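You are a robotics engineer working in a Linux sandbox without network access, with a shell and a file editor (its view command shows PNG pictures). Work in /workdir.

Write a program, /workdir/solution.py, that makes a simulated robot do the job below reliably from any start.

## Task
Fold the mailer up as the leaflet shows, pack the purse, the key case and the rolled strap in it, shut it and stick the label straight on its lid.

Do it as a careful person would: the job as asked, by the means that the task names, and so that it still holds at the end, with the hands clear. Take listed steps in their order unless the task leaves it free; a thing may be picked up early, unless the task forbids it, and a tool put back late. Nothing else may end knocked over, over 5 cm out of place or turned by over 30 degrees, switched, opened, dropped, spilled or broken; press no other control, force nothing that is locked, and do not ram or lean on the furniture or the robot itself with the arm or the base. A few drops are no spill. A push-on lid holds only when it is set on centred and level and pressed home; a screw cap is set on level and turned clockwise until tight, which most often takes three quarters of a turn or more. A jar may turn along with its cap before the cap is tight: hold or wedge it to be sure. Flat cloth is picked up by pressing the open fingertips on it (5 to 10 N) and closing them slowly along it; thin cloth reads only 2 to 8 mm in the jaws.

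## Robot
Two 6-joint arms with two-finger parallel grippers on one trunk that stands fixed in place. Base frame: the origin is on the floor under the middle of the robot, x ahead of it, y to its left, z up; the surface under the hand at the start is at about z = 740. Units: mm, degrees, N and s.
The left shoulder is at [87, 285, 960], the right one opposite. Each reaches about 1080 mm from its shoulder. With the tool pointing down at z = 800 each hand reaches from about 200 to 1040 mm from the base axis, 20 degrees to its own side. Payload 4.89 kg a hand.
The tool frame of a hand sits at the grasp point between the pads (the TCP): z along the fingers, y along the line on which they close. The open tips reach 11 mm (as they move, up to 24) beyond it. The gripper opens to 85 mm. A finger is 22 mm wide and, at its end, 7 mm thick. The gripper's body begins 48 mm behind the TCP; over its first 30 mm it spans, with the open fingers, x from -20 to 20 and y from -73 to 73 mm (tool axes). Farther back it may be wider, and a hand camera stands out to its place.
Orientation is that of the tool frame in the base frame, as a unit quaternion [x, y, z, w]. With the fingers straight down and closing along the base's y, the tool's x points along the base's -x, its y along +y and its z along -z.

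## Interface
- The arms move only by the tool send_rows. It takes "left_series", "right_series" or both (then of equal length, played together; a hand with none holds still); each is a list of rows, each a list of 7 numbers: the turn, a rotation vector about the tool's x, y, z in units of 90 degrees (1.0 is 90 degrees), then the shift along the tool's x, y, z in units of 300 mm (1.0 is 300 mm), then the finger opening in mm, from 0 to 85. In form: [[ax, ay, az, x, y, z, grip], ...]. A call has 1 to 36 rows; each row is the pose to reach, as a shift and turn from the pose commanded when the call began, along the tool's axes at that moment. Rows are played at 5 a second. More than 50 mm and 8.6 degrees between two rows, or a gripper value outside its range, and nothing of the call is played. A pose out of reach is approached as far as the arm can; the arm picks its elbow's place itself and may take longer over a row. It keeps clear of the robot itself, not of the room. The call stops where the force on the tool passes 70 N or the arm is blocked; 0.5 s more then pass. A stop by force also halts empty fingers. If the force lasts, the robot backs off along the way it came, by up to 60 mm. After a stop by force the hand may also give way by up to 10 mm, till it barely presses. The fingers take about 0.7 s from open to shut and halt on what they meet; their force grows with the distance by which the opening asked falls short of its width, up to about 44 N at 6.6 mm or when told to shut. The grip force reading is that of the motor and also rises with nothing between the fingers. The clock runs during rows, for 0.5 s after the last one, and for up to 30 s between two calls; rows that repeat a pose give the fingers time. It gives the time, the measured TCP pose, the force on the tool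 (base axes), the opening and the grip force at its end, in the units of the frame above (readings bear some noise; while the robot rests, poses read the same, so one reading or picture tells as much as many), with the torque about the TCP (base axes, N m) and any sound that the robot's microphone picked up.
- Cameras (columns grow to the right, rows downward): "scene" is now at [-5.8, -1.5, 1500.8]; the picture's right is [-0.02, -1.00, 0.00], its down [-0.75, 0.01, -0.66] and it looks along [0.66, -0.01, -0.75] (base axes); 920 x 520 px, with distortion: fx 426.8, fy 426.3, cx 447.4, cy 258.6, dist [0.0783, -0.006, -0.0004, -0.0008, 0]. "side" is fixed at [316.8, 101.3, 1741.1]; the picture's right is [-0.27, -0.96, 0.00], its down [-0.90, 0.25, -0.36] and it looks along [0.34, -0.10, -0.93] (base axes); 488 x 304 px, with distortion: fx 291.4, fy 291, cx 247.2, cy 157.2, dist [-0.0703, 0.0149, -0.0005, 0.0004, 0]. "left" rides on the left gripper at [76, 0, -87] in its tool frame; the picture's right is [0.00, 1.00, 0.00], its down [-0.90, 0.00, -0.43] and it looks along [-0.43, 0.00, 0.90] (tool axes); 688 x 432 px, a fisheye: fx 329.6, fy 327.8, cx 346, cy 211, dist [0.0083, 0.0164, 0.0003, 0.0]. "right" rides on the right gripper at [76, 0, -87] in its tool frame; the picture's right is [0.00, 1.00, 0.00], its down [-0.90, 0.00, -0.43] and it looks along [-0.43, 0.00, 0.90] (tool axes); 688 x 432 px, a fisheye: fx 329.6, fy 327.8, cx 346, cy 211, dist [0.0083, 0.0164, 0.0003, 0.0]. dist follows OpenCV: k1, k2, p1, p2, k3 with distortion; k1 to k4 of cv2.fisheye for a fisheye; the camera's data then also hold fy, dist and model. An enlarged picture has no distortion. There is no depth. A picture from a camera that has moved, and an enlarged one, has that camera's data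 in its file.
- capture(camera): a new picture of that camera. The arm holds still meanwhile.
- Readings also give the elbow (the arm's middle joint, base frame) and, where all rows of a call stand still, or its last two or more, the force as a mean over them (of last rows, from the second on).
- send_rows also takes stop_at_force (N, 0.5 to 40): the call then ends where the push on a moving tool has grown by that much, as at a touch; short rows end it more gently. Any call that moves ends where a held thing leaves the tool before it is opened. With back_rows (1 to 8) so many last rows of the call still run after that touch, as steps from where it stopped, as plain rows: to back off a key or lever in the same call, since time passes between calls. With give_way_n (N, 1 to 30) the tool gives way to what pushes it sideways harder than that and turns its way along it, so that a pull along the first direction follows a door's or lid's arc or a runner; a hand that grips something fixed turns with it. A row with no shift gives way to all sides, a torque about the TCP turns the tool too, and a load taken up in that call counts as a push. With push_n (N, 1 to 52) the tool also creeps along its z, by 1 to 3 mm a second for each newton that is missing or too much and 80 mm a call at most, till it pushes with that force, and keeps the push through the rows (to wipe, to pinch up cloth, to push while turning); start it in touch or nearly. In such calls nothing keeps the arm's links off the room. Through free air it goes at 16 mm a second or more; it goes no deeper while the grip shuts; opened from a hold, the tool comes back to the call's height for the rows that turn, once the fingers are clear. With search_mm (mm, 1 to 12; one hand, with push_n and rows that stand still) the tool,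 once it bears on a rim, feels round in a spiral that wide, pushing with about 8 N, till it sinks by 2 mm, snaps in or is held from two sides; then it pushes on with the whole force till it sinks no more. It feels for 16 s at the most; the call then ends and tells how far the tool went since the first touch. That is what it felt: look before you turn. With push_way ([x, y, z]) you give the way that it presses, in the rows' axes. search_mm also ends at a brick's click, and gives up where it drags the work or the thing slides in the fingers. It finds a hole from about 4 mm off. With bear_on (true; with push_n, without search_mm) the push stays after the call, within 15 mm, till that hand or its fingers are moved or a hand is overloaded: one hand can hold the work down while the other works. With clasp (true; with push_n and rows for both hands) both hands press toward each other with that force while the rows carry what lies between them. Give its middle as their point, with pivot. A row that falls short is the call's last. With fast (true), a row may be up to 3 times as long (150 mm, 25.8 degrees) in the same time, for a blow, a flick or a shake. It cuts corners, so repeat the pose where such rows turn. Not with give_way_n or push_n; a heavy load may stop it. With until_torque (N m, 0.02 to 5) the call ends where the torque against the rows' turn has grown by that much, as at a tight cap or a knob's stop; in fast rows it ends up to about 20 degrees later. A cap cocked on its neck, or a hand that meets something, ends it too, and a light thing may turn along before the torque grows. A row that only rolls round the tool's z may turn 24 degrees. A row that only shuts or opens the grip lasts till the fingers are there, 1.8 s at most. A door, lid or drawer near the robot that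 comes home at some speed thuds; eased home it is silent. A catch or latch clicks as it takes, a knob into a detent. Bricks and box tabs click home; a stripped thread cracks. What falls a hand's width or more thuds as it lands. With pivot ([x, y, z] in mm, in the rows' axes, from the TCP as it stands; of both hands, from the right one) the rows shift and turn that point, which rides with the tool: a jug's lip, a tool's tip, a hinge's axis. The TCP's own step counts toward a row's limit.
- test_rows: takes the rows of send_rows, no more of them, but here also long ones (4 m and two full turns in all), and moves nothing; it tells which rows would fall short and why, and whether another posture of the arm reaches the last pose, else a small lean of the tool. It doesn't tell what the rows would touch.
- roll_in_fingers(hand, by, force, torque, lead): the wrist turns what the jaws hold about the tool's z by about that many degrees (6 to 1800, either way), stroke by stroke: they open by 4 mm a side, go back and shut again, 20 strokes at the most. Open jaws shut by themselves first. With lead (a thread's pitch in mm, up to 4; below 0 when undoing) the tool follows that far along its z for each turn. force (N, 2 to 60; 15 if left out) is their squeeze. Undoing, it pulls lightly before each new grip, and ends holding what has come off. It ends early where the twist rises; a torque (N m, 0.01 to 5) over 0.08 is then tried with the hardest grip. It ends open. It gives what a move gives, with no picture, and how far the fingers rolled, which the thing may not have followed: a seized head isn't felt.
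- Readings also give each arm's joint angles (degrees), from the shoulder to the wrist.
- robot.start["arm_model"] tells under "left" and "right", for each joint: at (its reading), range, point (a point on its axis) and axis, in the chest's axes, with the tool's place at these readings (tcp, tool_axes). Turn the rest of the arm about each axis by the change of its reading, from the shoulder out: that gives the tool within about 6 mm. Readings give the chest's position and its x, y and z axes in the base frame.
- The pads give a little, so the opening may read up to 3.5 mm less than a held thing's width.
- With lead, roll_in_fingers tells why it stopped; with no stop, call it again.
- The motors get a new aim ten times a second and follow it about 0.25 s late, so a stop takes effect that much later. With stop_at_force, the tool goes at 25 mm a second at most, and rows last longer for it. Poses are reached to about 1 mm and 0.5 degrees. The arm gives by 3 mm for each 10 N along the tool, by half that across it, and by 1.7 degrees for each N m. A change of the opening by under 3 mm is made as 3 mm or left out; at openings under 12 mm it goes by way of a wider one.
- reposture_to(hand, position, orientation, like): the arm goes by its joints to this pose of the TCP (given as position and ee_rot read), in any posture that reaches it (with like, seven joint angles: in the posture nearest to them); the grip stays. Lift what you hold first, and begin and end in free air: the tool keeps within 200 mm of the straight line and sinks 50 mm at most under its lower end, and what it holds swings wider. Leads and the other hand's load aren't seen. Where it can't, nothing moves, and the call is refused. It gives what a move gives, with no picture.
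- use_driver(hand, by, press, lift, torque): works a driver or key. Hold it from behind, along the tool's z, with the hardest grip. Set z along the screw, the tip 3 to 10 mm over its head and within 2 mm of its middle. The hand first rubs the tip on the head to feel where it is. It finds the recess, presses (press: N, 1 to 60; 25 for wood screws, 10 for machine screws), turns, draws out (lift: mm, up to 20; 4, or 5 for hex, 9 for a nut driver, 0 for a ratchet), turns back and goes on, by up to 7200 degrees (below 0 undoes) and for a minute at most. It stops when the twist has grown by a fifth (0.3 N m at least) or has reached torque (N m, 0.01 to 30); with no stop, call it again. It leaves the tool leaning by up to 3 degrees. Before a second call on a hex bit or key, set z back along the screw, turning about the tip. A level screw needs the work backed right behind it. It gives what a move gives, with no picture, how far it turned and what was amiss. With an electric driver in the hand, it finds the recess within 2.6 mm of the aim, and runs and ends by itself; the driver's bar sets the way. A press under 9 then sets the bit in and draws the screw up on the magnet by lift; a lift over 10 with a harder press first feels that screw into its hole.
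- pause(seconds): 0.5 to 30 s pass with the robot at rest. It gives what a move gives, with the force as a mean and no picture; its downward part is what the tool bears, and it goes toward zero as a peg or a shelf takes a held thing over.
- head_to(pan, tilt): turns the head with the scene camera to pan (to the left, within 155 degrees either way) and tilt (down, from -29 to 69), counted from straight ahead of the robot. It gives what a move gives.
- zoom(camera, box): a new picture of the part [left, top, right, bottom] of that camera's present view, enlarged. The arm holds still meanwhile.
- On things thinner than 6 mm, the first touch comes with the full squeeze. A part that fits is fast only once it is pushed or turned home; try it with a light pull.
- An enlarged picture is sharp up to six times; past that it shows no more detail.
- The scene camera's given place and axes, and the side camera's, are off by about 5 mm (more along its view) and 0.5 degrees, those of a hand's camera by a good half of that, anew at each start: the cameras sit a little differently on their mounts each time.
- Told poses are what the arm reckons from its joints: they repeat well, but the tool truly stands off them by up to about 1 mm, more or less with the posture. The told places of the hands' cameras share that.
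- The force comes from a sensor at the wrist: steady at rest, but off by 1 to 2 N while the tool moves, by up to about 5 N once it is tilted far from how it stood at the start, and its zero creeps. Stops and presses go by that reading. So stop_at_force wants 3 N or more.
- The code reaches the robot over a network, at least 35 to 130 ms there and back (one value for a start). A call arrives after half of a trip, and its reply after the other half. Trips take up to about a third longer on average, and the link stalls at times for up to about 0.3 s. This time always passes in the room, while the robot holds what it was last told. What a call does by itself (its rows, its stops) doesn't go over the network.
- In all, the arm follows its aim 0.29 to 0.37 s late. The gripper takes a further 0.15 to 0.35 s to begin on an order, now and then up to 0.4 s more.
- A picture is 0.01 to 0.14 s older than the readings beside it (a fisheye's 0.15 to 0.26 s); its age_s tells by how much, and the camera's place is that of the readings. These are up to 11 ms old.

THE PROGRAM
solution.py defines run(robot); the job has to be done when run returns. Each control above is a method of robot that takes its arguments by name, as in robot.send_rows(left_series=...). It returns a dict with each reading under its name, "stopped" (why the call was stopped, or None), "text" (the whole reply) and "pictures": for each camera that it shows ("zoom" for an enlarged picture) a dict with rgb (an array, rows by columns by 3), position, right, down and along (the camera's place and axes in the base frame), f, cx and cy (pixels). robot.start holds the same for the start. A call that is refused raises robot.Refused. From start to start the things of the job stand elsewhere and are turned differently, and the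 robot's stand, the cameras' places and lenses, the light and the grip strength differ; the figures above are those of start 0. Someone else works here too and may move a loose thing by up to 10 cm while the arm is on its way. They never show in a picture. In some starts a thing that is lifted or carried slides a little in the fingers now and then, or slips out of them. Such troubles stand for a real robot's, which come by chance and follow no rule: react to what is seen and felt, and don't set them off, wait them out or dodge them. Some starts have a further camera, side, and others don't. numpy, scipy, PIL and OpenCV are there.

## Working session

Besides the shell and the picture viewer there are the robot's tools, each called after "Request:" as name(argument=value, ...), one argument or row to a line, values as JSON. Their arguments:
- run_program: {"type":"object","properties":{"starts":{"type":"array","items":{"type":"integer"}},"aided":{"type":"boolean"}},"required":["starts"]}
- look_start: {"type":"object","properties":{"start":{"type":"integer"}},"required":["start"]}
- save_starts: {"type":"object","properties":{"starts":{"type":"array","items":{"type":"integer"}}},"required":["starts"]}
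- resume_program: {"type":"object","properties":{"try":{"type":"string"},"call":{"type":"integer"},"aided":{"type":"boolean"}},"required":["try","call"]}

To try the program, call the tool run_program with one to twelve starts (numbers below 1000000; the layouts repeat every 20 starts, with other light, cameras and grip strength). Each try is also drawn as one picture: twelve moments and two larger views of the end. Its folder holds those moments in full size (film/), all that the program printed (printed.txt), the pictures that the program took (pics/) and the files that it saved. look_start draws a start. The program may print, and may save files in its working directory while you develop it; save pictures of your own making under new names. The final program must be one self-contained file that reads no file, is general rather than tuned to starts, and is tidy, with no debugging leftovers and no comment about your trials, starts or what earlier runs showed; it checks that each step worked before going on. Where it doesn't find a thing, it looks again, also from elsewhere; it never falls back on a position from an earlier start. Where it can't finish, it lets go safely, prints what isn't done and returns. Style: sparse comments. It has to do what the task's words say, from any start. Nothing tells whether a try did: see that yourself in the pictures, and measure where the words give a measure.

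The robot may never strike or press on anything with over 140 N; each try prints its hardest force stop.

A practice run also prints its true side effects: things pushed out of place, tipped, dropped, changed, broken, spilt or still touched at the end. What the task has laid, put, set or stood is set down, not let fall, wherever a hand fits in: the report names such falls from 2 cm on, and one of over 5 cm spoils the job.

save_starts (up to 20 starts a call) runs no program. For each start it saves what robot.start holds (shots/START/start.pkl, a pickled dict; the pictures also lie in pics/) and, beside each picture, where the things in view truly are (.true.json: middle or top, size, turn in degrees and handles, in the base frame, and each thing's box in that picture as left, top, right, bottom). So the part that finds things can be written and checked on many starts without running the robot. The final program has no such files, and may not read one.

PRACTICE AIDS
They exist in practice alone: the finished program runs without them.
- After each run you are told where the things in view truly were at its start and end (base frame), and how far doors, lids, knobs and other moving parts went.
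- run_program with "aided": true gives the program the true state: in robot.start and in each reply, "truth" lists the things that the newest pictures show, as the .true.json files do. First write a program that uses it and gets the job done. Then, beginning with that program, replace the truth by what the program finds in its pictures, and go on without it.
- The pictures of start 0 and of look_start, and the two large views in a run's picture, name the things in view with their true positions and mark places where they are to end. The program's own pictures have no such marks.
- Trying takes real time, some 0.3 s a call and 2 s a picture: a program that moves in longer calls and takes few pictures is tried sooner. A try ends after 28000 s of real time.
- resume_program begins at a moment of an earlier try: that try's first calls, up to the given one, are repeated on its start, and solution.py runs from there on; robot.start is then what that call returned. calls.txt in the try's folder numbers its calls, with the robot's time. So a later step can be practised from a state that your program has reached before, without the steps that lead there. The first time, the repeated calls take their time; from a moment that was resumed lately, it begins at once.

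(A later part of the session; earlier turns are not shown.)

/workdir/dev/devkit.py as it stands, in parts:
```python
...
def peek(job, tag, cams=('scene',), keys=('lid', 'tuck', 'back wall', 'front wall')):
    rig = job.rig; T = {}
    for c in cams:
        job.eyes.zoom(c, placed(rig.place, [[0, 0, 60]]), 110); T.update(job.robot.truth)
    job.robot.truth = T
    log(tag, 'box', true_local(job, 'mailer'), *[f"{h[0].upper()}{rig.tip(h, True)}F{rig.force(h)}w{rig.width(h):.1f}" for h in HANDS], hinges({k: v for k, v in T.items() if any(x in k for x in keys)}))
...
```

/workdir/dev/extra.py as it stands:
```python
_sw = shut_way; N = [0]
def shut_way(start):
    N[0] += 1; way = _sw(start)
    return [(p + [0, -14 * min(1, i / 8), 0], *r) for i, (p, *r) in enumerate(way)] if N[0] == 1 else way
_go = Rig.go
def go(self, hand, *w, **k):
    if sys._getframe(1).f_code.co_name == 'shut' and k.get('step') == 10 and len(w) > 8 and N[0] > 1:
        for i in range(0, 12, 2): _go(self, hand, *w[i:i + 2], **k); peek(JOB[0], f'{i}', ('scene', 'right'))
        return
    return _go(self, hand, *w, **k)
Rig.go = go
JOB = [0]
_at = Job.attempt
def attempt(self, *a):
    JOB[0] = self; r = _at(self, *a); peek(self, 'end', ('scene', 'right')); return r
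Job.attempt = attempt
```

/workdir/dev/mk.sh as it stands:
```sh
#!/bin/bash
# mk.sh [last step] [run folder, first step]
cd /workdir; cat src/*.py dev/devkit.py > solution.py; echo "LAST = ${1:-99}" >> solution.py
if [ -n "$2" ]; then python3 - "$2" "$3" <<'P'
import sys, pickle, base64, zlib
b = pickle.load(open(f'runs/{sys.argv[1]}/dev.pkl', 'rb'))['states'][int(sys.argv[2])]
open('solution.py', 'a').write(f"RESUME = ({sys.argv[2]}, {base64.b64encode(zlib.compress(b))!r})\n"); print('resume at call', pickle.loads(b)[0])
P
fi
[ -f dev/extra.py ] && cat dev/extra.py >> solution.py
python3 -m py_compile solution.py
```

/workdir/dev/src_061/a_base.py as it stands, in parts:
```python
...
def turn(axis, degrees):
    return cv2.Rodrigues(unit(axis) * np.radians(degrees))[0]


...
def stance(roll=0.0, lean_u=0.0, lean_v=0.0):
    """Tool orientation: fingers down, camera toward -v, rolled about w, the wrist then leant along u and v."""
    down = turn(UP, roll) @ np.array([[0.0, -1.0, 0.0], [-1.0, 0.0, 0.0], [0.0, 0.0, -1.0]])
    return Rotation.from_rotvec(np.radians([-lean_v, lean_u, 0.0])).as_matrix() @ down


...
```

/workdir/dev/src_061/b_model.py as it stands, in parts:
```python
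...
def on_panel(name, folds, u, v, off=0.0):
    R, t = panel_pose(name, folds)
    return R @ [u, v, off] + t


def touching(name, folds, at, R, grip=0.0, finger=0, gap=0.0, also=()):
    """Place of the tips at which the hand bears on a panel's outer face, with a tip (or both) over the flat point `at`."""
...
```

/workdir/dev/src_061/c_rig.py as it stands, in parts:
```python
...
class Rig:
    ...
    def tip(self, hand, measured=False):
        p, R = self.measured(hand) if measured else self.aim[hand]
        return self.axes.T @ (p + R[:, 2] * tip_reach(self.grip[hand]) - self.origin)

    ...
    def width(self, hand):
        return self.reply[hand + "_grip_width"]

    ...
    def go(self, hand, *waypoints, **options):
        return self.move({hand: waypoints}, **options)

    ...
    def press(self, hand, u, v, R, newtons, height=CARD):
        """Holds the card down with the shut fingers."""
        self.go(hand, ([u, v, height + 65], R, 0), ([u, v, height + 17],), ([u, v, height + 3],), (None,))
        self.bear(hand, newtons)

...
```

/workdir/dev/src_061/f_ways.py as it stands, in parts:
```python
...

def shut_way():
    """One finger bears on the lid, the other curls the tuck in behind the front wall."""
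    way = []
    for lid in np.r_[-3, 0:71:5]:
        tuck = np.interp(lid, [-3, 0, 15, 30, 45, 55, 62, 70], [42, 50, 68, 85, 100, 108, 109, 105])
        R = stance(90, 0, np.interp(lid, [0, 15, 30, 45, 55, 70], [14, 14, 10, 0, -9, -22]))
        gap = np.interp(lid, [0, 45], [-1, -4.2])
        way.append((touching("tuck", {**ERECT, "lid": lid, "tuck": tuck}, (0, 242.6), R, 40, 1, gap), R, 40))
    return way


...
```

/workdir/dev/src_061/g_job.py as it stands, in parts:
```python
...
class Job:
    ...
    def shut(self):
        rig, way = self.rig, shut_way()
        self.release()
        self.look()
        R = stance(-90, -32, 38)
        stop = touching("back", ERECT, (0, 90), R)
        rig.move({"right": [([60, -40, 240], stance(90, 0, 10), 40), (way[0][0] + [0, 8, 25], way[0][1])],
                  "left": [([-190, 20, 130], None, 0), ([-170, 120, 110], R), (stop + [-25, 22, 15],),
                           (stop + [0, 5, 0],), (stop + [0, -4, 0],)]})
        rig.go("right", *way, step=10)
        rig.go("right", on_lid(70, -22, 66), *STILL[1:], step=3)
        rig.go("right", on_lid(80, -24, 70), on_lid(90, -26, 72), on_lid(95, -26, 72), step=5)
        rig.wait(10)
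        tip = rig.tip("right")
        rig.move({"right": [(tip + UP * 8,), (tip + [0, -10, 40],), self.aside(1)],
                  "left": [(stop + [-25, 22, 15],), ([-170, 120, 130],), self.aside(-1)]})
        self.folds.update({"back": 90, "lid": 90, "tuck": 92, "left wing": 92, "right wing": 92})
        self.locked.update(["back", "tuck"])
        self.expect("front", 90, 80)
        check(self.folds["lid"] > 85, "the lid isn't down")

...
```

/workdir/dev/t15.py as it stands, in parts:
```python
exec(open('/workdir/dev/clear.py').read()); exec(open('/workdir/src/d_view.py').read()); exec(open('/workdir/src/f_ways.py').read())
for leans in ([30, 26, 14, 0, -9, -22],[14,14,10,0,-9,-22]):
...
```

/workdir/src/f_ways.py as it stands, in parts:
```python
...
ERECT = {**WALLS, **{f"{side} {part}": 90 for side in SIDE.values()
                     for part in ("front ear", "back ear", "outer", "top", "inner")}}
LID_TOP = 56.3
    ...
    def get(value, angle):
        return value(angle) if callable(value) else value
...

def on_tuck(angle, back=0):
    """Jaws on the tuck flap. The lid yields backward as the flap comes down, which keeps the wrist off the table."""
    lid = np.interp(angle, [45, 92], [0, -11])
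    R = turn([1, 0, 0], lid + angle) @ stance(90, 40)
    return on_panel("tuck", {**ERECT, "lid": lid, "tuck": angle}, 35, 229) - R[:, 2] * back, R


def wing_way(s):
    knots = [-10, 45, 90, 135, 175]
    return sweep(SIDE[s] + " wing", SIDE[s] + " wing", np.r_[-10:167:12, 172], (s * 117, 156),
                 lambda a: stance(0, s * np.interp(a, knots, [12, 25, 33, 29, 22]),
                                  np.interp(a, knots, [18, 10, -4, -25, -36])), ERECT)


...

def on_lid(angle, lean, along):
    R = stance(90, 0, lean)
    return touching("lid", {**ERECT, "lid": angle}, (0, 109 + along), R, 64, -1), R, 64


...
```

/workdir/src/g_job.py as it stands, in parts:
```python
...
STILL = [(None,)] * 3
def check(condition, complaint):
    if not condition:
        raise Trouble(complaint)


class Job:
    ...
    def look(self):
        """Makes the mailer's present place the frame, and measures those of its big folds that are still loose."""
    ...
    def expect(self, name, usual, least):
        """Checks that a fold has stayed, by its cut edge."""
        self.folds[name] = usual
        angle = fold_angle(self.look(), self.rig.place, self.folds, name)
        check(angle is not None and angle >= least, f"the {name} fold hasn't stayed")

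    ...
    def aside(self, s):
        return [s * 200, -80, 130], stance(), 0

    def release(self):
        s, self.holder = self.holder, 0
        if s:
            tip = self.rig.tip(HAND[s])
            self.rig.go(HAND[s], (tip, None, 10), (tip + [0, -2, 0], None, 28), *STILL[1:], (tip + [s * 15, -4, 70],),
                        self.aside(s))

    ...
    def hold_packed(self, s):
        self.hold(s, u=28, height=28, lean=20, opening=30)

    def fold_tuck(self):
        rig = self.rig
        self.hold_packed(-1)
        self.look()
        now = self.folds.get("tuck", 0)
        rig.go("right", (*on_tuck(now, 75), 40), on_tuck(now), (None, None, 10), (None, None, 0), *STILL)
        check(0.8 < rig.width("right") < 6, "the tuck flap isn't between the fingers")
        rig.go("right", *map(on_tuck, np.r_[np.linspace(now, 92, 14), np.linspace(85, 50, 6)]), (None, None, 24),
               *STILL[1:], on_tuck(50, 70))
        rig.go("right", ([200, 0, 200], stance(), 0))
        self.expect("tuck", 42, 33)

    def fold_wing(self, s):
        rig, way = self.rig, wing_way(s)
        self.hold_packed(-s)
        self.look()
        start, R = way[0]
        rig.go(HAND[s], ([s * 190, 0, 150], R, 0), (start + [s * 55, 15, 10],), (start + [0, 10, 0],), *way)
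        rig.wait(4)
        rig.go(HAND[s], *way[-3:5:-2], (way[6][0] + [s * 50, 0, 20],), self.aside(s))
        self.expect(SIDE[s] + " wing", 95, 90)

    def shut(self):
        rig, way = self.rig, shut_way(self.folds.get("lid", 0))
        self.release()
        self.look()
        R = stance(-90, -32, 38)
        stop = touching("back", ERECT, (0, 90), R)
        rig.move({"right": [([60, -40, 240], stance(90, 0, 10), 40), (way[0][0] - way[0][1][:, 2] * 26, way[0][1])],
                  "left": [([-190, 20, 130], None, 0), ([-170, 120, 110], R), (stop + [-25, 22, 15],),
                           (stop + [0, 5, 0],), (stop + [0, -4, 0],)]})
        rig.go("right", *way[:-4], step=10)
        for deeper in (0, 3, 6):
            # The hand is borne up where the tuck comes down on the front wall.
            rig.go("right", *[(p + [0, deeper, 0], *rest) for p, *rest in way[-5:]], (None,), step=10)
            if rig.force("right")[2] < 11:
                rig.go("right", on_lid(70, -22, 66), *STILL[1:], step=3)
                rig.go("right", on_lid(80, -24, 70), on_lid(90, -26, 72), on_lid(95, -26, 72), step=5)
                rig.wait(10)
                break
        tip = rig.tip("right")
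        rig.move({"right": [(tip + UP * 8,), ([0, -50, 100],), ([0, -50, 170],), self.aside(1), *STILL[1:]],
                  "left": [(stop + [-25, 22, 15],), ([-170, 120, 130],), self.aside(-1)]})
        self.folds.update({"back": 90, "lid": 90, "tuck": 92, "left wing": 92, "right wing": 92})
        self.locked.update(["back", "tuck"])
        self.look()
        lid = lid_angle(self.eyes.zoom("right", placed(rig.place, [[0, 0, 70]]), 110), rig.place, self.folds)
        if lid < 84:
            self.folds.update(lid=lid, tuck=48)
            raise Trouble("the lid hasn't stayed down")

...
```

Request:
resume_program(
  try="063_start2003",
  call=195,
  aided=true,
)

```text
start 2003: the program ran to its end; ended at 662 s after 128 calls; force stops 0; side effects: none; picture: runs/066_start2003/film.png
truly, at the start (base frame, mm): mailer middle [564.0, -8.0, 741.0], turned -98.0 degrees; purse middle [680.0, 301.0, 758.0], turned 100.0 degrees; mailer inside top [567.0, -8.0, 743.0], turned -98.0 degrees; key case middle [595.0, 295.0, 758.0], turned 89.0 degrees; rolled strap middle [510.0, 288.0, 759.0], turned -86.0 degrees; label middle [642.0, -376.0, 815.0], turned -70.0 degrees; mailer right outer wall middle [547.0, -128.0, 741.0], turned to -0.0 degrees (shut 90.0, open 0.0); mailer right wall top middle [543.0, -158.0, 741.0], turned to 0.0 degrees (shut 90.0, open 0.0); mailer right inner wall middle [539.0, -188.0, 741.0], turned to 0.0 degrees (shut 90.0, open 0.0); mailer right front ear middle [469.0, -110.0, 741.0], turned to -0.0 degrees (shut 90.0, open 0.0); mailer right back ear middle [628.0, -131.0, 741.0], turned to 0.0 degrees (shut 90.0, open 0.0); order board middle [595.0, 295.0, 744.0], turned 94.0 degrees; mailer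 front wall middle [483.0, 3.0, 741.0], turned to 0.0 degrees (shut 90.0, open 0.0); mailer back wall middle [644.0, -19.0, 741.0], turned to -0.0 degrees (shut 90.0, open 0.0); mailer right lid wing middle [711.0, -130.0, 741.0], turned to 0.0 degrees (shut 90.0, open 0.0); mailer left inner wall middle [588.0, 173.0, 741.0], turned to 0.0 degrees (shut 90.0, open 0.0)
truly, at the end (base frame, mm): mailer middle [522.0, 9.0, 741.0], turned -88.0 degrees; purse middle [499.0, 48.0, 752.0], turned -178.0 degrees; mailer inside top [526.0, 9.0, 743.0], turned -88.0 degrees; key case middle [553.0, 9.0, 752.0], turned 92.0 degrees; rolled strap middle [499.0, -28.0, 753.0], turned -76.0 degrees; label middle [642.0, -376.0, 815.0], turned -70.0 degrees; label feeder middle [698.0, -355.0, 777.0], turned -70.0 degrees; order board middle [595.0, 295.0, 744.0], turned 94.0 degrees; flannel middle [796.0, 495.0, 761.0], its own corners [[817.0, 484.0, 741.0], [721.0, 517.0, 741.0], [852.0, 422.0, 769.0], [926.0, 438.0, 745.0]], 25% lying open; mailer left lid wing middle [516.0, 89.0, 811.0], turned to 94.9 degrees (shut 90.0, open 0.0); mailer left wall top middle [518.0, 99.0, 796.0], turned to 93.1 degrees (shut 90.0, open 0.0); mailer right lid wing middle [522.0, -72.0, 811.0], turned to 93.4 degrees (shut 90.0, open 0.0); mailer right wall top middle [525.0, -82.0, 796.0], turned to 93.1 degrees (shut 90.0, open 0.0); mailer left outer wall middle [518.0, 102.0, 769.0], turned to 89.5 degrees (shut 90.0, open 0.0); mailer left inner wall middle [518.0, 95.0, 769.0], turned to 86.1 degrees (shut 90.0, open 0.0)
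truly, parts that move: mailer right outer wall turns from 90 (shut) to 0 (open) degrees: -0 at the start, -0 to 89.5 on the way, 89.5 at the end; mailer right wall top turns from 90 (shut) to 0 (open) degrees: 0 at the start, 0 to 93.3 on the way, 93.1 at the end; mailer right inner wall turns from 90 (shut) to 0 (open) degrees: 0 at the start, 0 to 86.1 on the way, 86.1 at the end; mailer right front ear turns from 90 (shut) to 0 (open) degrees: -0 at the start, -0 to 89.5 on the way, 89.5 at the end; mailer right back ear turns from 90 (shut) to 0 (open) degrees: 0 at the start, 0 to 0 on the way, 0 at the end; mailer front wall turns from 90 (shut) to 0 (open) degrees: 0 at the start, 0 to 91.5 on the way, 91 at the end; mailer back wall turns from 90 (shut) to 0 (open) degrees: -0 at the start, -0 to 91.4 on the way, 91.4 at the end; mailer right lid wing turns from 90 (shut) to 0 (open) degrees: 0 at the start, 0 to 93.6 on the way, 93.4 at the end
Trying to shut the lid: the lid hasn't stayed down
Trying to shut the lid: the lid hasn't stayed down
Trying to shut the lid: the lid hasn't stayed down
Trying to shut the lid: the lid hasn't stayed down
```

```bash
cd /workdir && cut -c1-200 runs/066_start2003/log.txt; head -12 runs/066_start2003/moves.txt | cut -c1-130
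```

```text
== 20 shut the lid call 195 t470
  look#197 shut [509.6   7.4 -88.2] err[ 0.7  1.6 -0.2] sh0.74 b~86 t~48  | lfe=90 liw=86 llw=95 low=90 lwt=93 rfe=90 riw=86 rlw=94 row=90 rwt=93
    #204 > stopped in row 4 (right hand): the held thing left the tool; the commanded pose is now the
  look#206 shut [513.6   7.3 -87.8] err[0.8 1.6 0.2] sh0.73  | lfe=90 liw=86 llw=95 low=90 lwt=93 rfe=90 riw=86 rlw=94 row=90 rwt=93
  angle lid 54
Trying to shut the lid: the lid hasn't stayed down
  look#214 find_all [513.7   7.3 -87.8] err[0.8 1.7 0.2] sh0.61  | liw=86 llw=95 low=90 lwt=93 rlw=94 rwt=93
  look#217 shut [513.8   7.3 -87.8] err[0.7 1.7 0.2] sh0.59  | liw=86 llw=95 low=90 lwt=93 rlw=94 rwt=93
0 box [-0.7 -1.7  1.  -0.2  0. ] L[ 0.3 59.2 37.7]F[-1.1  0.8  0. ]w0.0 R[ -0.1 -40.8 128.1]F[ 0.4 -0.5  1.7]w40.5 bw=91 fw=91 llw=95 lid=56 rlw=94 tf=41
2 box [-0.7 -1.7  1.  -0.2  0. ] L[ 0.4 59.2 37.7]F[-1.3  0.8  0.1]w0.0 R[  0.  -34.2 120.3]F[ 0.5 -0.9  1.3]w40.5 bw=91 fw=91 llw=95 lid=58 rlw=94 tf=41
4 box [-0.7 -1.7  1.  -0.2  0. ] L[ 0.4 59.2 37.8]F[-1.3  0.7  0. ]w0.0 R[  0.7 -28.2 114.8]F[ 0.5 -0.2  1.6]w40.5 bw=91 fw=91 llw=95 lid=59 rlw=94 tf=41
6 box [ 0.3 -0.8  1.   0.8  0. ] L[ 0.2 59.4 37.9]F[-1.4  1.5  0.5]w0.0 R[  0.8 -22.  110.1]F[ 0.7 -1.1  2. ]w40.5 bw=91 fw=91 llw=95 lid=60 rlw=94 tf=41
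8 box [-0.7 -1.7  1.   0.8  0. ] L[ 0.3 59.1 37.8]F[-1.5  0.8  0.1]w0.0 R[  0.5 -14.7 107.2]F[ 0.3 -0.2  0.7]w40.5 bw=91 fw=91 llw=95 lid=61 rlw=94 tf=41
10 box [-0.7 -1.7  1.   0.8  0. ] L[ 0.2 59.3 37.8]F[-1.1  0.9  0. ]w0.0 R[ -0.1 -11.   97.3]F[0.2 0.3 1.5]w40.5 bw=91 fw=91 llw=95 lid=66 rlw=94 tf=41
    #241 > stopped in row 4 (right hand): the held thing left the tool; the commanded pose is now the
  look#243 shut [517.3   7.6 -87.5] err[ 0.5  1.3 -0.5] sh0.73  | lfe=90 liw=86 llw=95 low=90 lwt=93 rfe=90 riw=86 rlw=94 row=90 rwt=93
  angle lid 54
Trying to shut the lid: the lid hasn't stayed down
  look#251 find_all [517.5   7.7 -87.5] err[ 0.4  1.5 -0.5] sh0.61  | lfe=90 liw=86 llw=95 low=90 lwt=93 rlw=94 rwt=93
  look#254 shut [517.6   7.9 -87.5] err[ 0.2  1.6 -0.5] sh0.55  | lfe=90 liw=86 llw=95 low=90 lwt=93 rlw=94 rwt=93
0 box [-0.2 -1.6  1.   0.5  0. ] L[-0.2 58.8 36.1]F[-1.2  1.4 -0.3]w0.0 R[  0.1 -40.8 127.9]F[ 0.7 -0.2  2.2]w40.0 bw=91 fw=91 llw=95 lid=56 rlw=94 tf=41
2 box [-0.2 -1.6  1.   0.5  0. ] L[-0.2 58.8 36.1]F[-1.5  1.1 -0.3]w0.0 R[  0.3 -33.9 119.2]F[ 0.4 -0.4  1.4]w40.0 bw=91 fw=91 llw=95 lid=58 rlw=94 tf=41
4 box [-0.2 -1.6  1.   0.5  0. ] L[-0.2 58.8 36.1]F[-1.3  1.1 -0.1]w0.0 R[  0.4 -27.4 114. ]F[ 0.7 -0.8  1.4]w40.0 bw=91 fw=91 llw=95 lid=59 rlw=94 tf=41
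6 box [-0.2 -1.6  1.   0.5  0. ] L[-0.2 59.  36.1]F[-1.2  1.7  0. ]w0.0 R[  0.3 -21.  110.1]F[ 0.7 -1.   1.3]w40.0 bw=91 fw=91 llw=95 lid=60 rlw=94 tf=41
8 box [-0.2 -1.6  1.   0.5  0. ] L[-0.2 58.7 36.1]F[-1.4  1.  -0.2]w0.0 R[  0.7 -14.2 106.1]F[0.6 0.3 1. ]w40.0 bw=91 fw=91 llw=95 lid=62 rlw=94 tf=41
10 box [-0.2 -1.6  1.   0.5  0. ] L[-0.3 58.8 36.1]F[-1.5  1.2  0. ]w0.0 R[  0.3 -10.1  97.7]F[0.3 0.6 1.5]w39.5 bw=91 fw=91 llw=95 lid=66 rlw=94 tf=41
    #278 > stopped in row 4 (right hand): the held thing left the tool; the commanded pose is now the
  look#280 shut [521.8   7.9 -87.7] err[0.2 1.8 0.3] sh0.70  | lfe=90 liw=86 llw=95 low=90 lwt=93 rfe=90 riw=86 rlw=94 row=90 rwt=93
  angle lid 54
Trying to shut the lid: the lid hasn't stayed down
  look#288 find_all [522.1   7.9 -87.7] err[0.2 2.1 0.3] sh0.58  | lfe=90 liw=86 llw=95 low=90 lwt=93 rlw=94 rwt=93
  look#291 shut [522.    7.9 -87.7] err[0.2 1.9 0.3] sh0.52  | lfe=90 liw=86 llw=95 low=90 lwt=93 rlw=94 rwt=93
0 box [-0.2 -1.9  1.  -0.3  0. ] L[-0.5 59.8 37.2]F[-1.2  1.1 -0.2]w0.0 R[ -0.4 -41.2 127.2]F[ 0.5 -0.7  1.8]w40.0 bw=91 fw=91 llw=95 lid=56 rlw=94 tf=41
2 box [-0.2 -1.9  1.  -0.3  0. ] L[-0.4 59.8 37.2]F[-1.2  0.9  0. ]w0.0 R[ -0.2 -34.  119.2]F[ 0.4 -0.6  1. ]w40.0 bw=91 fw=91 llw=95 lid=58 rlw=94 tf=41
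4 box [-0.2 -0.9  1.  -0.3  0. ] L[-0.5 59.8 37.3]F[-1.3  1.1  0. ]w0.0 R[  0.  -27.9 114.4]F[ 0.  -1.3  1.3]w40.0 bw=91 fw=91 llw=95 lid=59 rlw=94 tf=41
6 box [-0.2 -0.9  1.  -0.3  0. ] L[-0.5 59.9 37.3]F[-1.3  1.3 -0.1]w0.0 R[  0.3 -21.9 109.5]F[ 0.3 -1.   1.3]w40.0 bw=91 fw=91 llw=95 lid=60 rlw=94 tf=41
8 box [-0.2 -0.9  1.  -0.3  0. ] L[-0.5 59.7 37.2]F[-1.6  1.   0. ]w0.0 R[ -0.2 -14.3 106.2]F[ 0.2 -0.3  1. ]w40.0 bw=91 fw=91 llw=95 lid=62 rlw=94 tf=41
10 box [-0.2 -0.9  1.  -0.3  0. ] L[-0.5 59.8 37.2]F[-1.6  0.9  0.1]w0.0 R[  0.1 -10.5  97.2]F[0.7 0.5 1.2]w39.5 bw=91 fw=91 llw=95 lid=66 rlw=94 tf=41
    #315 > stopped in row 4 (right hand): the held thing left the tool; the commanded pose is now the
  look#317 shut [523.    8.3 -87.8] err[0.7 1.  0.2] sh0.68  | lfe=90 liw=86 llw=95 low=90 lwt=93 rfe=90 riw=86 rlw=93 row=90 rwt=93
  angle lid 54
Trying to shut the lid: the lid hasn't stayed down
end box [-0.7 -1.   1.  -0.2  0. ] L[-412.2   31.9  309.9]F[0.2 0.3 0.4]w0.0 R[430.3   1.8 309.3]F[-0.  -0.5  0.5]w0.0 llw=95 rlw=93
GAVE UP
#196 t475 release:892 R[201. -81. 128.]F[ 0.2 -0.3  0.1]w0.0
#198 t481 shut:1157 R[ -0.  70. 201.]F[ 0.5 -0.   0.6]w40.0 L[ 0. 59. 37.]F[-1.2  1.3  0.3]w0.0
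#199 t486 shut:1160 R[  1. -29.  96.]F[ 1.4 -5.3  4.2]w41.2
#200 t488 shut:1163 R[  1. -41.  70.]F[-0.  -3.8  2.2]w40.5
#201 t490 shut:1165 R[  1. -42.  67.]F[ 1.1 -1.4  2.2]w64.5
#202 t493 shut:1166 R[  1. -52.  44.]F[ 3.9 -4.2 20.6]w66.8
#205 t509 shut:1170 R[200. -81. 130.]F[ 0.6 -0.  -0.1]w0.0 L[-200.  -80.  130.]F[ 0.2  0.2 -0.2]w0.0
#208 t512 withdraw:1305 L[-201.  -83.  200.]F[ 0.2  0.1 -0.6]w0.0 R[199. -85. 201.]F[ 0.6 -0.  -0.2]w0.0
#209 t513 park:770 L[-201.  -83.  239.]F[ 0.1  0.2 -0.2]w0.0 R[199. -85. 240.]F[ 0.7 -0.3 -0.6]w0.0
#210 t515 park:771 L[-421.  541.  309.]F[-0.1 -0.4 -0.2]w0.0 R[421. 540. 310.]F[ 0.5 -0.3  0.2]w0.0
#211 t516 park:770 L[-412.   43.  309.]F[ 0.2 -0.  -0.6]w0.0 R[429.  11. 309.]F[ 0.4 -0.2  0.3]w0.0
#212 t516 park:771 L[-421.  541.  309.]F[ 0.3  0.2 -0.6]w0.0 R[421. 541. 309.]F[0.5 0.1 0.2]w0.0
```

```bash
cd /workdir && python3 - <<'E'
p='src/f_ways.py'; s=open(p).read()
a=s.index('def shut_way('); b=s.index('def on_lid(')
s=s[:a]+'''def shut_way(start):
    """One finger bears on the lid, the other curls the tuck in behind the front wall."""
    way, knots = [], [-3, 0, 15, 30, 45, 50, 55, 62, 70]
    for lid in np.r_[-3, 0:71:5]:
        tuck = np.interp(lid, knots, [42, 50, 68, 86, 106, 114, 117, 117, 111])
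        R = stance(90, 0, np.interp(lid, knots, [14, 14, 14, 10, 0, -4, -9, -15, -22]))
        gap = np.interp(lid, [0, 45], [-1, -4.2])
        way.append((touching("tuck", {**ERECT, "lid": lid, "tuck": tuck}, (0, 242.6), R, 40, 1, gap), R, 40))
    if start < 15:
        return way
    # A lid that is half down no longer resists, so the tuck is first pushed by its edge, toward the lid's hinge.
    hook = []
    for f in np.linspace(0, 1, 8):
        R = stance(90, 0, -12 * f)
        edge = on_panel("tuck", {**ERECT, "lid": start + (38 - start) * f, "tuck": 42 + 70 * f}, 0, 262 + 8 * (f == 0))
        hook.append((edge + R[:, 2] * (12 - 9 * f) - R[:, 1] * 38, R, 85))
    return hook + way[10:]


'''+s[b:]
open(p,'w').write(s)
E
sed -i 's/for i in range(0, 12, 2): _go(self, hand, \*w\[i:i + 2\]/for i in range(0, len(w), 1): _go(self, hand, *w[i:i + 1]/' dev/extra.py
cat >> dev/extra.py <<'E'
_sh = Job.shut
def shut(self):
    if N[0] >= 2: raise RuntimeError('enough')
    _sh(self)
Job.shut = shut
E
dev/mk.sh 20 063_start2003 20
```

```text
resume at call 195
```

Request:
resume_program(
  try="063_start2003",
  call=195,
  aided=true,
)

```text
start 2003: the program ran to its end; ended at 593 s after 91 calls; force stops 0; side effects: none; picture: runs/067_start2003/film.png
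truly, at the start (base frame, mm): mailer middle [564.0, -8.0, 741.0], turned -98.0 degrees; purse middle [680.0, 301.0, 758.0], turned 100.0 degrees; mailer inside top [567.0, -8.0, 743.0], turned -98.0 degrees; key case middle [595.0, 295.0, 758.0], turned 89.0 degrees; rolled strap middle [510.0, 288.0, 759.0], turned -86.0 degrees; label middle [642.0, -376.0, 815.0], turned -70.0 degrees; mailer right outer wall middle [547.0, -128.0, 741.0], turned to -0.0 degrees (shut 90.0, open 0.0); mailer right wall top middle [543.0, -158.0, 741.0], turned to 0.0 degrees (shut 90.0, open 0.0); mailer right inner wall middle [539.0, -188.0, 741.0], turned to 0.0 degrees (shut 90.0, open 0.0); mailer right front ear middle [469.0, -110.0, 741.0], turned to -0.0 degrees (shut 90.0, open 0.0); mailer right back ear middle [628.0, -131.0, 741.0], turned to 0.0 degrees (shut 90.0, open 0.0); order board middle [595.0, 295.0, 744.0], turned 94.0 degrees; mailer front wall middle [483.0, 3.0, 741.0], turned to 0.0 degrees (shut 90.0, open 0.0); mailer back wall middle [644.0, -19.0, 741.0], turned to -0.0 degrees (shut 90.0, open 0.0); mailer right lid wing middle [711.0, -130.0, 741.0], turned to 0.0 degrees (shut 90.0, open 0.0); mailer left inner wall middle [588.0, 173.0, 741.0], turned to 0.0 degrees (shut 90.0, open 0.0)
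truly, at the end (base frame, mm): mailer middle [440.0, -162.0, 741.0], turned -178.0 degrees; purse middle [479.0, -150.0, 752.0], turned 92.0 degrees; mailer inside top [440.0, -166.0, 743.0], turned -178.0 degrees; key case middle [440.0, -198.0, 752.0], turned 2.0 degrees; rolled strap middle [405.0, -151.0, 753.0], turned -167.0 degrees; label middle [642.0, -376.0, 815.0], turned -70.0 degrees; mailer tuck flap middle [440.0, -160.0, 902.0], turned to 55.4 degrees (shut 90.0, open 0.0); mailer lid middle [441.0, -200.0, 846.0], turned to 19.1 degrees (shut 90.0, open 0.0); mailer left lid wing middle [521.0, -178.0, 840.0], turned to 95.0 degrees (shut 90.0, open 0.0); label feeder middle [698.0, -355.0, 777.0], turned -70.0 degrees; order board middle [595.0, 295.0, 744.0], turned 94.0 degrees; mailer right lid wing middle [360.0, -183.0, 840.0], turned to 93.5 degrees (shut 90.0, open 0.0); mailer back wall middle [441.0, -216.0, 769.0], turned to 89.8 degrees (shut 90.0, open 0.0); mailer left wall top middle [530.0, -160.0, 796.0], turned to 93.0 degrees (shut 90.0, open 0.0); mailer left back ear middle [531.0, -190.0, 768.0], turned to 89.5 degrees (shut 90.0, open 0.0); mailer left outer wall middle [533.0, -160.0, 769.0], turned to 89.5 degrees (shut 90.0, open 0.0)
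truly, parts that move: mailer right outer wall turns from 90 (shut) to 0 (open) degrees: -0 at the start, -0 to 89.5 on the way, 89.5 at the end; mailer right wall top turns from 90 (shut) to 0 (open) degrees: 0 at the start, 0 to 93.3 on the way, 93 at the end; mailer right inner wall turns from 90 (shut) to 0 (open) degrees: 0 at the start, 0 to 86.2 on the way, 86.2 at the end; mailer right front ear turns from 90 (shut) to 0 (open) degrees: -0 at the start, -0 to 89.5 on the way, 89.5 at the end; mailer right back ear turns from 90 (shut) to 0 (open) degrees: 0 at the start, 0 to 89.5 on the way, 89.5 at the end; mailer front wall turns from 90 (shut) to 0 (open) degrees: 0 at the start, 0 to 91.4 on the way, 90.6 at the end; mailer back wall turns from 90 (shut) to 0 (open) degrees: -0 at the start, -0 to 91.4 on the way, 89.8 at the end; mailer right lid wing turns from 90 (shut) to 0 (open) degrees: 0 at the start, 0 to 93.6 on the way, 93.5 at the end
Trying to shut the lid: the lid hasn't stayed down
Trying to shut the lid: the mailer doesn't look as it should
Trying to shut the lid: the mailer doesn't look as it should
Trying to shut the lid: the mailer doesn't look as it should
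```

```bash
cd /workdir && cut -c1-200 runs/067_start2003/log.txt | tail -n +7 | sed 's/L\[[^w]*w0.0//'; tail -6 runs/067_start2003/moves.txt | cut -c1-130
```

```text
  look#214 find_all [512.6   7.  -88.4] err[ 1.   1.6 -0.4] sh0.59  | lfe=90 liw=86 llw=95 low=90 lwt=93 rlw=94 rwt=93
  look#217 shut [512.7   7.2 -88.4] err[ 0.9  1.6 -0.4] sh0.56  | lfe=90 liw=86 llw=95 low=90 lwt=93 rlw=94 rwt=93
0 box [-0.9 -1.6  1.   0.4  0. ]  R[  0.1 -48.4 100. ]F[ 0.7 -0.1  0.6]w85.2 bw=91 fw=91 llw=95 lid=53 rlw=94 tf=41
1 box [-0.8  0.4  1.   0.4  0. ]  R[  0.3 -36.8  99.9]F[ 0.5 -1.   0.7]w85.2 bw=91 fw=91 llw=95 lid=53 rlw=94 tf=41
2 box [-0.8  0.4  1.   0.4  0. ]  R[  0.5 -32.5  99.9]F[ 0.5 -2.   1.2]w85.2 bw=90 fw=91 llw=95 lid=51 rlw=94 tf=49
3 box [-0.8  0.4  1.   0.4  0. ]  R[  0.2 -26.2  99. ]F[ 1.2 -2.2  1.5]w85.2 bw=90 fw=91 llw=95 lid=48 rlw=94 tf=61
4 box [-0.8 -0.6  2.   0.4  0. ]  R[ -0.2 -20.7  99.7]F[ 1.3 -3.1  1.4]w85.2 bw=90 fw=91 llw=95 lid=45 rlw=94 tf=69
5 box [-0.8 -0.6  2.   0.4  1. ]  R[  0.1 -13.   99.7]F[ 0.7 -3.2  1.6]w85.2 bw=90 fw=91 llw=95 lid=42 rlw=94 tf=78
6 box [ 0.2 -0.7  2.   0.4  0. ]  R[  0.5  -5.1 100.7]F[ 0.2 -2.   0.7]w85.2 bw=90 fw=91 llw=95 lid=36 rlw=94 tf=63
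7 box [-0.9 -1.6  3.   0.4  2. ]  R[  0.6   3.3 102.6]F[ 0.6 -3.2  1.7]w85.2 bw=90 fw=91 llw=95 lid=34 rlw=94 tf=71
8 box [ -0.9 -36.7   1.    0.4   0. ]  R[ -0.3  -6.6 109.9]F[ 0.1  3.4 10.9]w49.5 bw=91 fw=91 llw=95 rlw=94 tf=94
9 box [ -0.9 -36.7   4.    0.4   2. ]  R[ -0.5  -8.  105.9]F[ 1.8  0.2 17.4]w50.0 bw=90 fw=91 llw=95 lid=9 rlw=94 tf=96
  look#255 shut [512.7   7.2 -88.4] err[-161.    79.3   89.6] sh0.11 t5 | bw=90 fw=91 liw=86 llw=95 lwt=93 lid=7 riw=86 rlw=94 rwt=93 tf=116
Trying to shut the lid: the mailer doesn't look as it should
    #256 > stopped in row 2 (right hand): the force on the tool changed by as much as was asked; the 
  look#269 find_all [ 428.  -276.  -108.4] err[112.   24.5  69.6] sh0.06  | bw=90 liw=86 llw=95 low=90 lwt=93 lid=19 rlw=94 tf=55
Trying to shut the lid: the mailer doesn't look as it should
  look#281 find_all [ 432.  -272.  -104.4] err[108.5  19.5  73.6] sh0.05  | bw=90 liw=86 llw=95 low=90 lwt=93 lid=19 rlw=94 tf=55
Trying to shut the lid: the mailer doesn't look as it should
end box [-108.5  -19.5    1.   -73.6    0. ]  R[116.4 140.9 310.1]F[ 0.5 -0.2  0.3]w0.0 bw=90 llw=95 lid=19 rlw=94 tf=55
GAVE UP
#276 t583 views:784 L[-170.  600.  310.]F[-0.6  0.3 -0.4]w85.2
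#278 t584 park:777 L[-478.   23.  310.]F[-0.5  0.  -0.1]w85.2 R[101. 152. 310.]F[ 0.8 -0.2  0.4]w0.0
#279 t586 park:778 L[-420.  540.  310.]F[ 1.   0.4 -0.4]w0.0 R[420. 540. 310.]F[ 0.6 -0.1  0.5]w0.0
#282 t590 withdraw:1312 L[-697.  -67.  380.]F[ 0.1  0.3 -0.1]w0.0 R[116. 141. 380.]F[ 0.6  0.2 -0.2]w0.0
#283 t591 park:777 L[-697.  -67.  380.]F[-0.1  0.4 -0.3]w0.0 R[116. 141. 380.]F[0.7 0.3 0. ]w0.0
#284 t592 park:778 L[-420.  540.  310.]F[0.1 0.3 0.3]w0.0 R[420. 540. 310.]F[ 0.4 -0.3  0.3]w0.0
```

```bash
cd /workdir && python3 - <<'E'
p='src/f_ways.py'; s=open(p).read()
a=s.index('    if start < 15:'); b=s.index('def on_lid(')
s=s[:a]+'    return way\n\n\n'+s[b:]
s=s.replace('def shut_way(start):','def shut_way():')
a=s.index('def on_tuck('); b=s.index('def wing_way(')
s=s[:a]+'''def on_tuck(lid, tuck, back=0):
    R = turn([1, 0, 0], lid + tuck) @ stance(90, 40)
    return on_panel("tuck", {**ERECT, "lid": lid, "tuck": tuck}, 35, 229) - R[:, 2] * back, R


'''+s[b:]
open(p,'w').write(s)

p='src/g_job.py'; s=open(p).read()
a=s.index('    def fold_tuck(self):'); b=s.index('    def fold_wing(')
s=s[:a]+'''    def lead_tuck(self, angles):
        """Pinches the tuck flap and takes it through pairs of angles, the lid's and its own."""
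        rig = self.rig
        rig.go("right", (*on_tuck(*angles[0], 75), 40), on_tuck(*angles[0]), (None, None, 10), (None, None, 0), *STILL)
        check(0.8 < rig.width("right") < 6, "the tuck flap isn't between the fingers")
        rig.go("right", *[on_tuck(*pair) for pair in angles], (None, None, 24), *STILL[1:], on_tuck(*angles[-1], 70))
        rig.go("right", ([200, 0, 200], stance(), 0))

    def fold_tuck(self):
        self.hold_packed(-1)
        self.look()
        # The lid yields backward as the flap comes down, which keeps the wrist off the table.
        tucks = np.r_[np.linspace(self.folds.get("tuck", 0), 92, 14), np.linspace(85, 50, 6)]
        self.lead_tuck([(np.interp(a, [45, 92], [0, -11]), a) for a in tucks])
        self.expect("tuck", 42, 33)

'''+s[b:]
s=s.replace('''    def shut(self):
        rig, way = self.rig, shut_way(self.folds.get("lid", 0))
        self.release()
        self.look()
''','''    def reopen(self):
        """The tuck curls only against a lid that resists, so a half shut lid is bent back first."""
        rig = self.rig
        rig.go("right", ([150, -100, 170], stance(90, 30, -40)))
        rig.press("left", -92, 0, stance(0, -30), 20, LID_TOP + 2)
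        self.lead_tuck([(a, 44) for a in np.r_[self.folds["lid"]:-30:-6, -24:1:6]])
        rig.go("left", (rig.tip("left") + [-15, 0, 25],), self.aside(-1))
        self.folds["lid"] = 0
        self.locked -= {"back", "tuck"}

    def shut(self):
        rig, way = self.rig, shut_way()
        self.release()
        if 12 < self.folds.get("lid", 0) < 66:
            self.reopen()
        self.look()
''')
s=s.replace("(way[0][0] - way[0][1][:, 2] * 26, way[0][1])","(way[0][0] + [0, 8, 25], way[0][1])")
s=s.replace("self.folds.update(lid=lid, tuck=48)","self.folds.update(lid=lid, tuck=44)")
s=s.replace("([0, -50, 100],), ([0, -50, 170],), self.aside(1), *STILL[1:]]","([0, -50, 100],), ([0, -50, 230],), ([200, -80, 230], stance()),\n                            self.aside(1), *STILL[1:]]")
open(p,'w').write(s)
E
cat > dev/extra.py <<'E'
_sw = shut_way; N = [0]
def shut_way():
    N[0] += 1; way = _sw()
    if N[0] > 2: raise RuntimeError('enough')
    return [(p + [0, -14 * min(1, i / 8), 0], *r) for i, (p, *r) in enumerate(way)] if N[0] == 1 else way
_re = Job.reopen
def reopen(self):
    _re(self); peek(self, 'reopened', ('scene', 'right'))
Job.reopen = reopen
E
dev/mk.sh 20 063_start2003 20
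```

```text
resume at call 195
```

Request:
resume_program(
  try="063_start2003",
  call=195,
  aided=true,
)

```text
start 2003: the program ran to its end; ended at 535 s after 30 calls; force stops 0; side effects: none; picture: runs/068_start2003/film.png
truly, at the start (base frame, mm): mailer middle [564.0, -8.0, 741.0], turned -98.0 degrees; purse middle [680.0, 301.0, 758.0], turned 100.0 degrees; mailer inside top [567.0, -8.0, 743.0], turned -98.0 degrees; key case middle [595.0, 295.0, 758.0], turned 89.0 degrees; rolled strap middle [510.0, 288.0, 759.0], turned -86.0 degrees; label middle [642.0, -376.0, 815.0], turned -70.0 degrees; mailer right outer wall middle [547.0, -128.0, 741.0], turned to -0.0 degrees (shut 90.0, open 0.0); mailer right wall top middle [543.0, -158.0, 741.0], turned to 0.0 degrees (shut 90.0, open 0.0); mailer right inner wall middle [539.0, -188.0, 741.0], turned to 0.0 degrees (shut 90.0, open 0.0); mailer right front ear middle [469.0, -110.0, 741.0], turned to -0.0 degrees (shut 90.0, open 0.0); mailer right back ear middle [628.0, -131.0, 741.0], turned to 0.0 degrees (shut 90.0, open 0.0); order board middle [595.0, 295.0, 744.0], turned 94.0 degrees; mailer front wall middle [483.0, 3.0, 741.0], turned to 0.0 degrees (shut 90.0, open 0.0); mailer back wall middle [644.0, -19.0, 741.0], turned to -0.0 degrees (shut 90.0, open 0.0); mailer right lid wing middle [711.0, -130.0, 741.0], turned to 0.0 degrees (shut 90.0, open 0.0); mailer left inner wall middle [588.0, 173.0, 741.0], turned to 0.0 degrees (shut 90.0, open 0.0)
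truly, at the end (base frame, mm): mailer middle [511.0, 7.0, 741.0], turned -88.0 degrees; purse middle [496.0, 46.0, 752.0], turned -178.0 degrees; mailer inside top [515.0, 7.0, 743.0], turned -88.0 degrees; key case middle [545.0, 8.0, 752.0], turned 92.0 degrees; rolled strap middle [497.0, -27.0, 753.0], turned -77.0 degrees; label middle [642.0, -376.0, 815.0], turned -70.0 degrees; label feeder middle [698.0, -355.0, 777.0], turned -70.0 degrees; order board middle [595.0, 295.0, 744.0], turned 94.0 degrees; flannel middle [796.0, 495.0, 761.0], its own corners [[817.0, 484.0, 741.0], [721.0, 517.0, 741.0], [852.0, 422.0, 769.0], [926.0, 438.0, 745.0]], 25% lying open; mailer left lid wing middle [507.0, 88.0, 813.0], turned to 95.0 degrees (shut 90.0, open 0.0); mailer left wall top middle [508.0, 98.0, 796.0], turned to 93.3 degrees (shut 90.0, open 0.0); mailer right lid wing middle [511.0, -73.0, 813.0], turned to 93.6 degrees (shut 90.0, open 0.0); mailer right wall top middle [513.0, -83.0, 796.0], turned to 93.3 degrees (shut 90.0, open 0.0); mailer left outer wall middle [508.0, 101.0, 769.0], turned to 89.5 degrees (shut 90.0, open 0.0); mailer left inner wall middle [508.0, 94.0, 769.0], turned to 86.0 degrees (shut 90.0, open 0.0)
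truly, parts that move: mailer right outer wall turns from 90 (shut) to 0 (open) degrees: -0 at the start, -0 to 89.5 on the way, 89.5 at the end; mailer right wall top turns from 90 (shut) to 0 (open) degrees: 0 at the start, 0 to 93.3 on the way, 93.3 at the end; mailer right inner wall turns from 90 (shut) to 0 (open) degrees: 0 at the start, 0 to 86 on the way, 86 at the end; mailer right front ear turns from 90 (shut) to 0 (open) degrees: -0 at the start, -0 to 89.5 on the way, 89.5 at the end; mailer right back ear turns from 90 (shut) to 0 (open) degrees: 0 at the start, 0 to 0 on the way, 0 at the end; mailer front wall turns from 90 (shut) to 0 (open) degrees: 0 at the start, 0 to 91.5 on the way, 90.9 at the end; mailer back wall turns from 90 (shut) to 0 (open) degrees: -0 at the start, -0 to 91.4 on the way, 91.2 at the end; mailer right lid wing turns from 90 (shut) to 0 (open) degrees: 0 at the start, 0 to 93.6 on the way, 93.6 at the end
Trying to shut the lid: the lid hasn't stayed down
Trying to shut the lid: a pose was out of reach
Taking the hands clear: a pose was out of reach
```

```bash
cd /workdir && cut -c1-200 runs/068_start2003/log.txt | tail -n +4 | sed 's/L\[[^w]*w0.0//'; tail -16 runs/068_start2003/moves.txt | cut -c1-130
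```

```text
  look#206 shut [512.2   6.8 -88.3] err[ 0.2  1.2 -0.3] sh0.74  | lfe=90 liw=86 llw=95 low=90 lwt=93 rfe=90 riw=86 rlw=94 row=90 rwt=93
  angle lid 54
Trying to shut the lid: the lid hasn't stayed down
  look#214 find_all [512.2   6.8 -88.3] err[ 0.2  1.2 -0.3] sh0.59  | liw=86 llw=95 low=90 lwt=93 rlw=94 rwt=93
    #217 > right hand out of reach, approached as far as the arm can: row 13 (row 13: the arm would meet the robot's body; short by 14.0 mm and 4.0 degrees)
Trying to shut the lid: a pose was out of reach
    #218 > right hand out of reach, approached as far as the arm can: row 1 (row 1: the arm would meet the robot's body; short by 35.0 mm and 0.0 degrees)
Taking the hands clear: a pose was out of reach
  look#222 find_all [512.2   6.6 -88.3] err[ 0.4  1.2 -0.3] sh0.60  | liw=86 llw=95 low=90 lwt=93 rlw=94 rwt=93
TROUBLE 224 RuntimeError('enough') ['  File "solution.py", line 1455, in shut_way', "    if N[0] > 2: raise RuntimeError('enough')", '                 ^^^^^^^^^^^^^^^^^^^^^^^^^^^^']
liw=86 llw=95 low=90 lwt=93 rlw=94 rwt=93
#196 t476 release:889 R[201. -81. 129.]F[ 0.5  0.2 -0.3]w0.0
#198 t482 shut:1170 R[  1.  72. 201.]F[0.2 0.1 0.2]w40.5 L[ 1. 60. 37.]F[-1.4  1.3  0.2]w0.0
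#199 t488 shut:1173 R[  0. -29.  96.]F[ 0.1 -4.5  4.2]w41.5
#200 t490 shut:1176 R[  2. -41.  70.]F[ 1.5 -4.2  2.9]w41.2
#201 t491 shut:1178 R[  1. -42.  67.]F[ 0.6 -0.   2. ]w64.5
#202 t494 shut:1179 R[  1. -52.  43.]F[ 4.8 -2.8 22.2]w66.8
#205 t512 shut:1183 R[200. -80. 130.]F[ 0.8 -0.1  0.4]w0.0 L[-200.  -80.  130.]F[-0.2  0.2 -0.5]w0.0
#208 t515 withdraw:1319 L[-201.  -82.  200.]F[ 0.1 -0.1 -0.3]w0.0 R[199. -85. 200.]F[ 0.6 -0.   0.3]w0.0
#209 t516 park:767 L[-201.  -82.  240.]F[-0.1 -0.1 -0.4]w0.0 R[199. -84. 241.]F[ 0.4 -0.   0. ]w0.0
#210 t518 park:768 L[-420.  540.  309.]F[-0.2 -0.3 -0.2]w0.0 R[419. 543. 310.]F[ 0.4 -0.3  0.3]w0.0
#211 t519 park:767 L[-412.   40.  309.]F[-0.3 -0.1 -0.4]w0.0 R[427.  18. 310.]F[ 0.4 -0.3  0.3]w0.0
#212 t520 park:768 L[-420.  540.  309.]F[-0.3 -0.4 -0.2]w0.0 R[419. 542. 310.]F[ 0.5 -0.3  0.2]w0.0
#217 t526 reopen:1155 R[162. -94. 177.]F[ 0.7 -0.8  1.7]w0.0
#218 t527 withdraw:1319 L[-412.   40.  344.]F[ 0.1  0.3 -0.8]w0.0 R[162. -95. 176.]F[ 0.2 -0.9  1.3]w0.0
#219 t528 park:767 L[-412.   40.  344.]F[0.  0.2 0. ]w0.0 R[162. -95. 240.]F[ 0.7 -1.2  0.9]w0.0
#220 t532 park:768 L[-420.  539.  310.]F[0.  0.3 0.1]w0.0 R[419. 540. 312.]F[ 0.4 -0.3  0.7]w0.0
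```

```bash
cd /workdir && cat dev/t11.py dev/arm.py
```

```text
exec(open('/workdir/dev/arm.py').read())
import sys
def seg(p,a,b):
    t=np.clip((p-a)@(b-a)/((b-a)@(b-a)),0,1); return np.linalg.norm(p-a-t*(b-a))
def chk(s,place,way):
    a=Arm(HAND[s]); res=a.follow(place,[([s*200,-80,130],stance()),*way])[1:]
    e=max(r[1] for r in res); lim=min(np.minimum(r[0]-a.rng[:,0],a.rng[:,1]-r[0]).min() for r in res); el=min(r[0][2] for r in res); low=min(r[2][3][2] for r in res)-740
    return ('!%.0f'%e if e>1 else '')+(' lim%.0f'%lim if lim<12 else '')+(' el%.0f'%el if el<25 else '')+(' low%.0f'%low if low<100 else '')
for k in range(20):
    L=LAY[str(k)]; T=L['T']; j=Job.__new__(Job); j.rig=Rig.__new__(Rig); j.folds={}
    P=lambda n:np.array([*T[n]['centre'][:2],T[n]['yaw']])
    j.places={'board':P('order board'),'label':P('label')}; j.edge=(round((L['xe']-35)/50)*50+35-1.5,0); j.rig.set_frame(*P('mailer'))
    out=[]
    def st(tag,inset,way,wanted,near=None,sk=(0,)):
        g=j.spot(inset,way,wanted,j.rig.place[1] if near is None else near,sk); c=np.vstack([card_points(j.folds),swept(way)])
        out.append(f'{tag} {g[1]:.0f}'+(f'{g[2]+90:+.0f}' if g[2]!=-90 else '')+(f' r{j.room(c,g):.0f}' if j.room(c,g)<wanted-1 else '')); j.rig.set_frame(*g); return g
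    g=st('A',80.5,back_way()[:8],20,np.clip(j.rig.place[1],-30,90)); out[-1]+=chk(1,g,[([170,100,170],back_way()[0][1]),*back_way()])
    j.folds=dict(WALLS)
    for s in(1,-1):
        st('fe',26.5,front_ear_way(s),14); g=st('be',26.5,back_ear_way(s,85),14,None,(-12,-6,0,6,12))
    for s in(-1,1):
        st('up',26.5,raise_way(s),14,s*max(s*j.rig.place[1],425-j.edge[0])); j.folds[SIDE[s]+' outer']=38
    for s in(1,-1): st('ro',26.5,roll_way(s),14); j.folds.update({n:90 for n in ERECT if n.startswith(SIDE[s])})
    g=st('C',max(80,500-j.edge[0]),wing_way(-1)+wing_way(1),45,0)
    way=shut_way(); R=stance(-90,-32,38); stop=touching("back", ERECT, (0, 90), R)
    out+=['tuck'+chk(1,g,[on_tuck(0,75),*map(on_tuck,(0,50,92))]),'shut'+chk(1,g,[([60,-40,240],stance(90,0,10)),(way[0][0]+[0,8,25],way[0][1]),*way[::4]]),'stop'+chk(-1,g,[([-170,120,110],R),(stop+[-20,30,15],),(stop,)]),'wing'+chk(1,g,[(wing_way(1)[0][0]+[55,15,10],wing_way(1)[0][1])])+chk(-1,g,[(wing_way(-1)[0][0]+[-55,15,10],wing_way(-1)[0][1])])]
    print(k,j.edge[0]+1.5,'|'.join(out))
exec(open('/workdir/dev/env.py').read())
S0=pickle.load(open('/workdir/shots/0/start.pkl','rb'))
class Arm:
    def __init__(s,hand,S=S0):
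        m=S['arm_model'][hand]; k=[0,1,3,4,5,6]
        s.at=np.array(m['at'])[k]; s.rng=np.array(m['range'])[k]; s.pt=np.array(m['point'])[k]+[0,0,960]; s.ax=np.array(m['axis'])[k]
        s.tcp=np.array(m['tcp'])+[0,0,960]; s.R0=np.array(m['tool_axes']).T; s.q=s.at.copy()
    def fk(s,q):
        R,t=np.eye(3),np.zeros(3); P=[];A=[]
        for p,a,d in zip(s.pt,s.ax,q-s.at):
            P.append(R@p+t); A.append(R@a); Q=turn(a,d); t=t+R@(p-Q@p); R=R@Q
        return R@s.tcp+t,R@s.R0,np.array(P),np.array(A)
    def ik(s,p,R):
        q=s.q.copy()
        for i in range(40):
            x,Q,P,A=s.fk(q); e=np.r_[p-x,200*Rotation.from_matrix(R@Q.T).as_rotvec()]
            if np.linalg.norm(e)<.05: break
            J=np.vstack([np.cross(A,x-P).T,200*A.T]); d=np.degrees(J.T@np.linalg.solve(J@J.T+25*np.eye(6),e)); q=np.clip(q+d/max(1,abs(d).max()/8),*s.rng.T)
        s.q=q; return q,np.linalg.norm(e),P
    def follow(s,place,way,verbose=False):
        r=Rig.__new__(Rig); r.set_frame(*place); x,Q,_,_=s.fk(s.q); r.aim={'h':(x,Q)}; r.grip={'h':0}
        out=[]
        for w in way:
            for p,R,g in r.rows('h',[w],40,8): q,e,P=s.ik(p,R)
            r.aim['h']=(p,R); r.grip['h']=g; out.append((q,e,P))
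        return out
```

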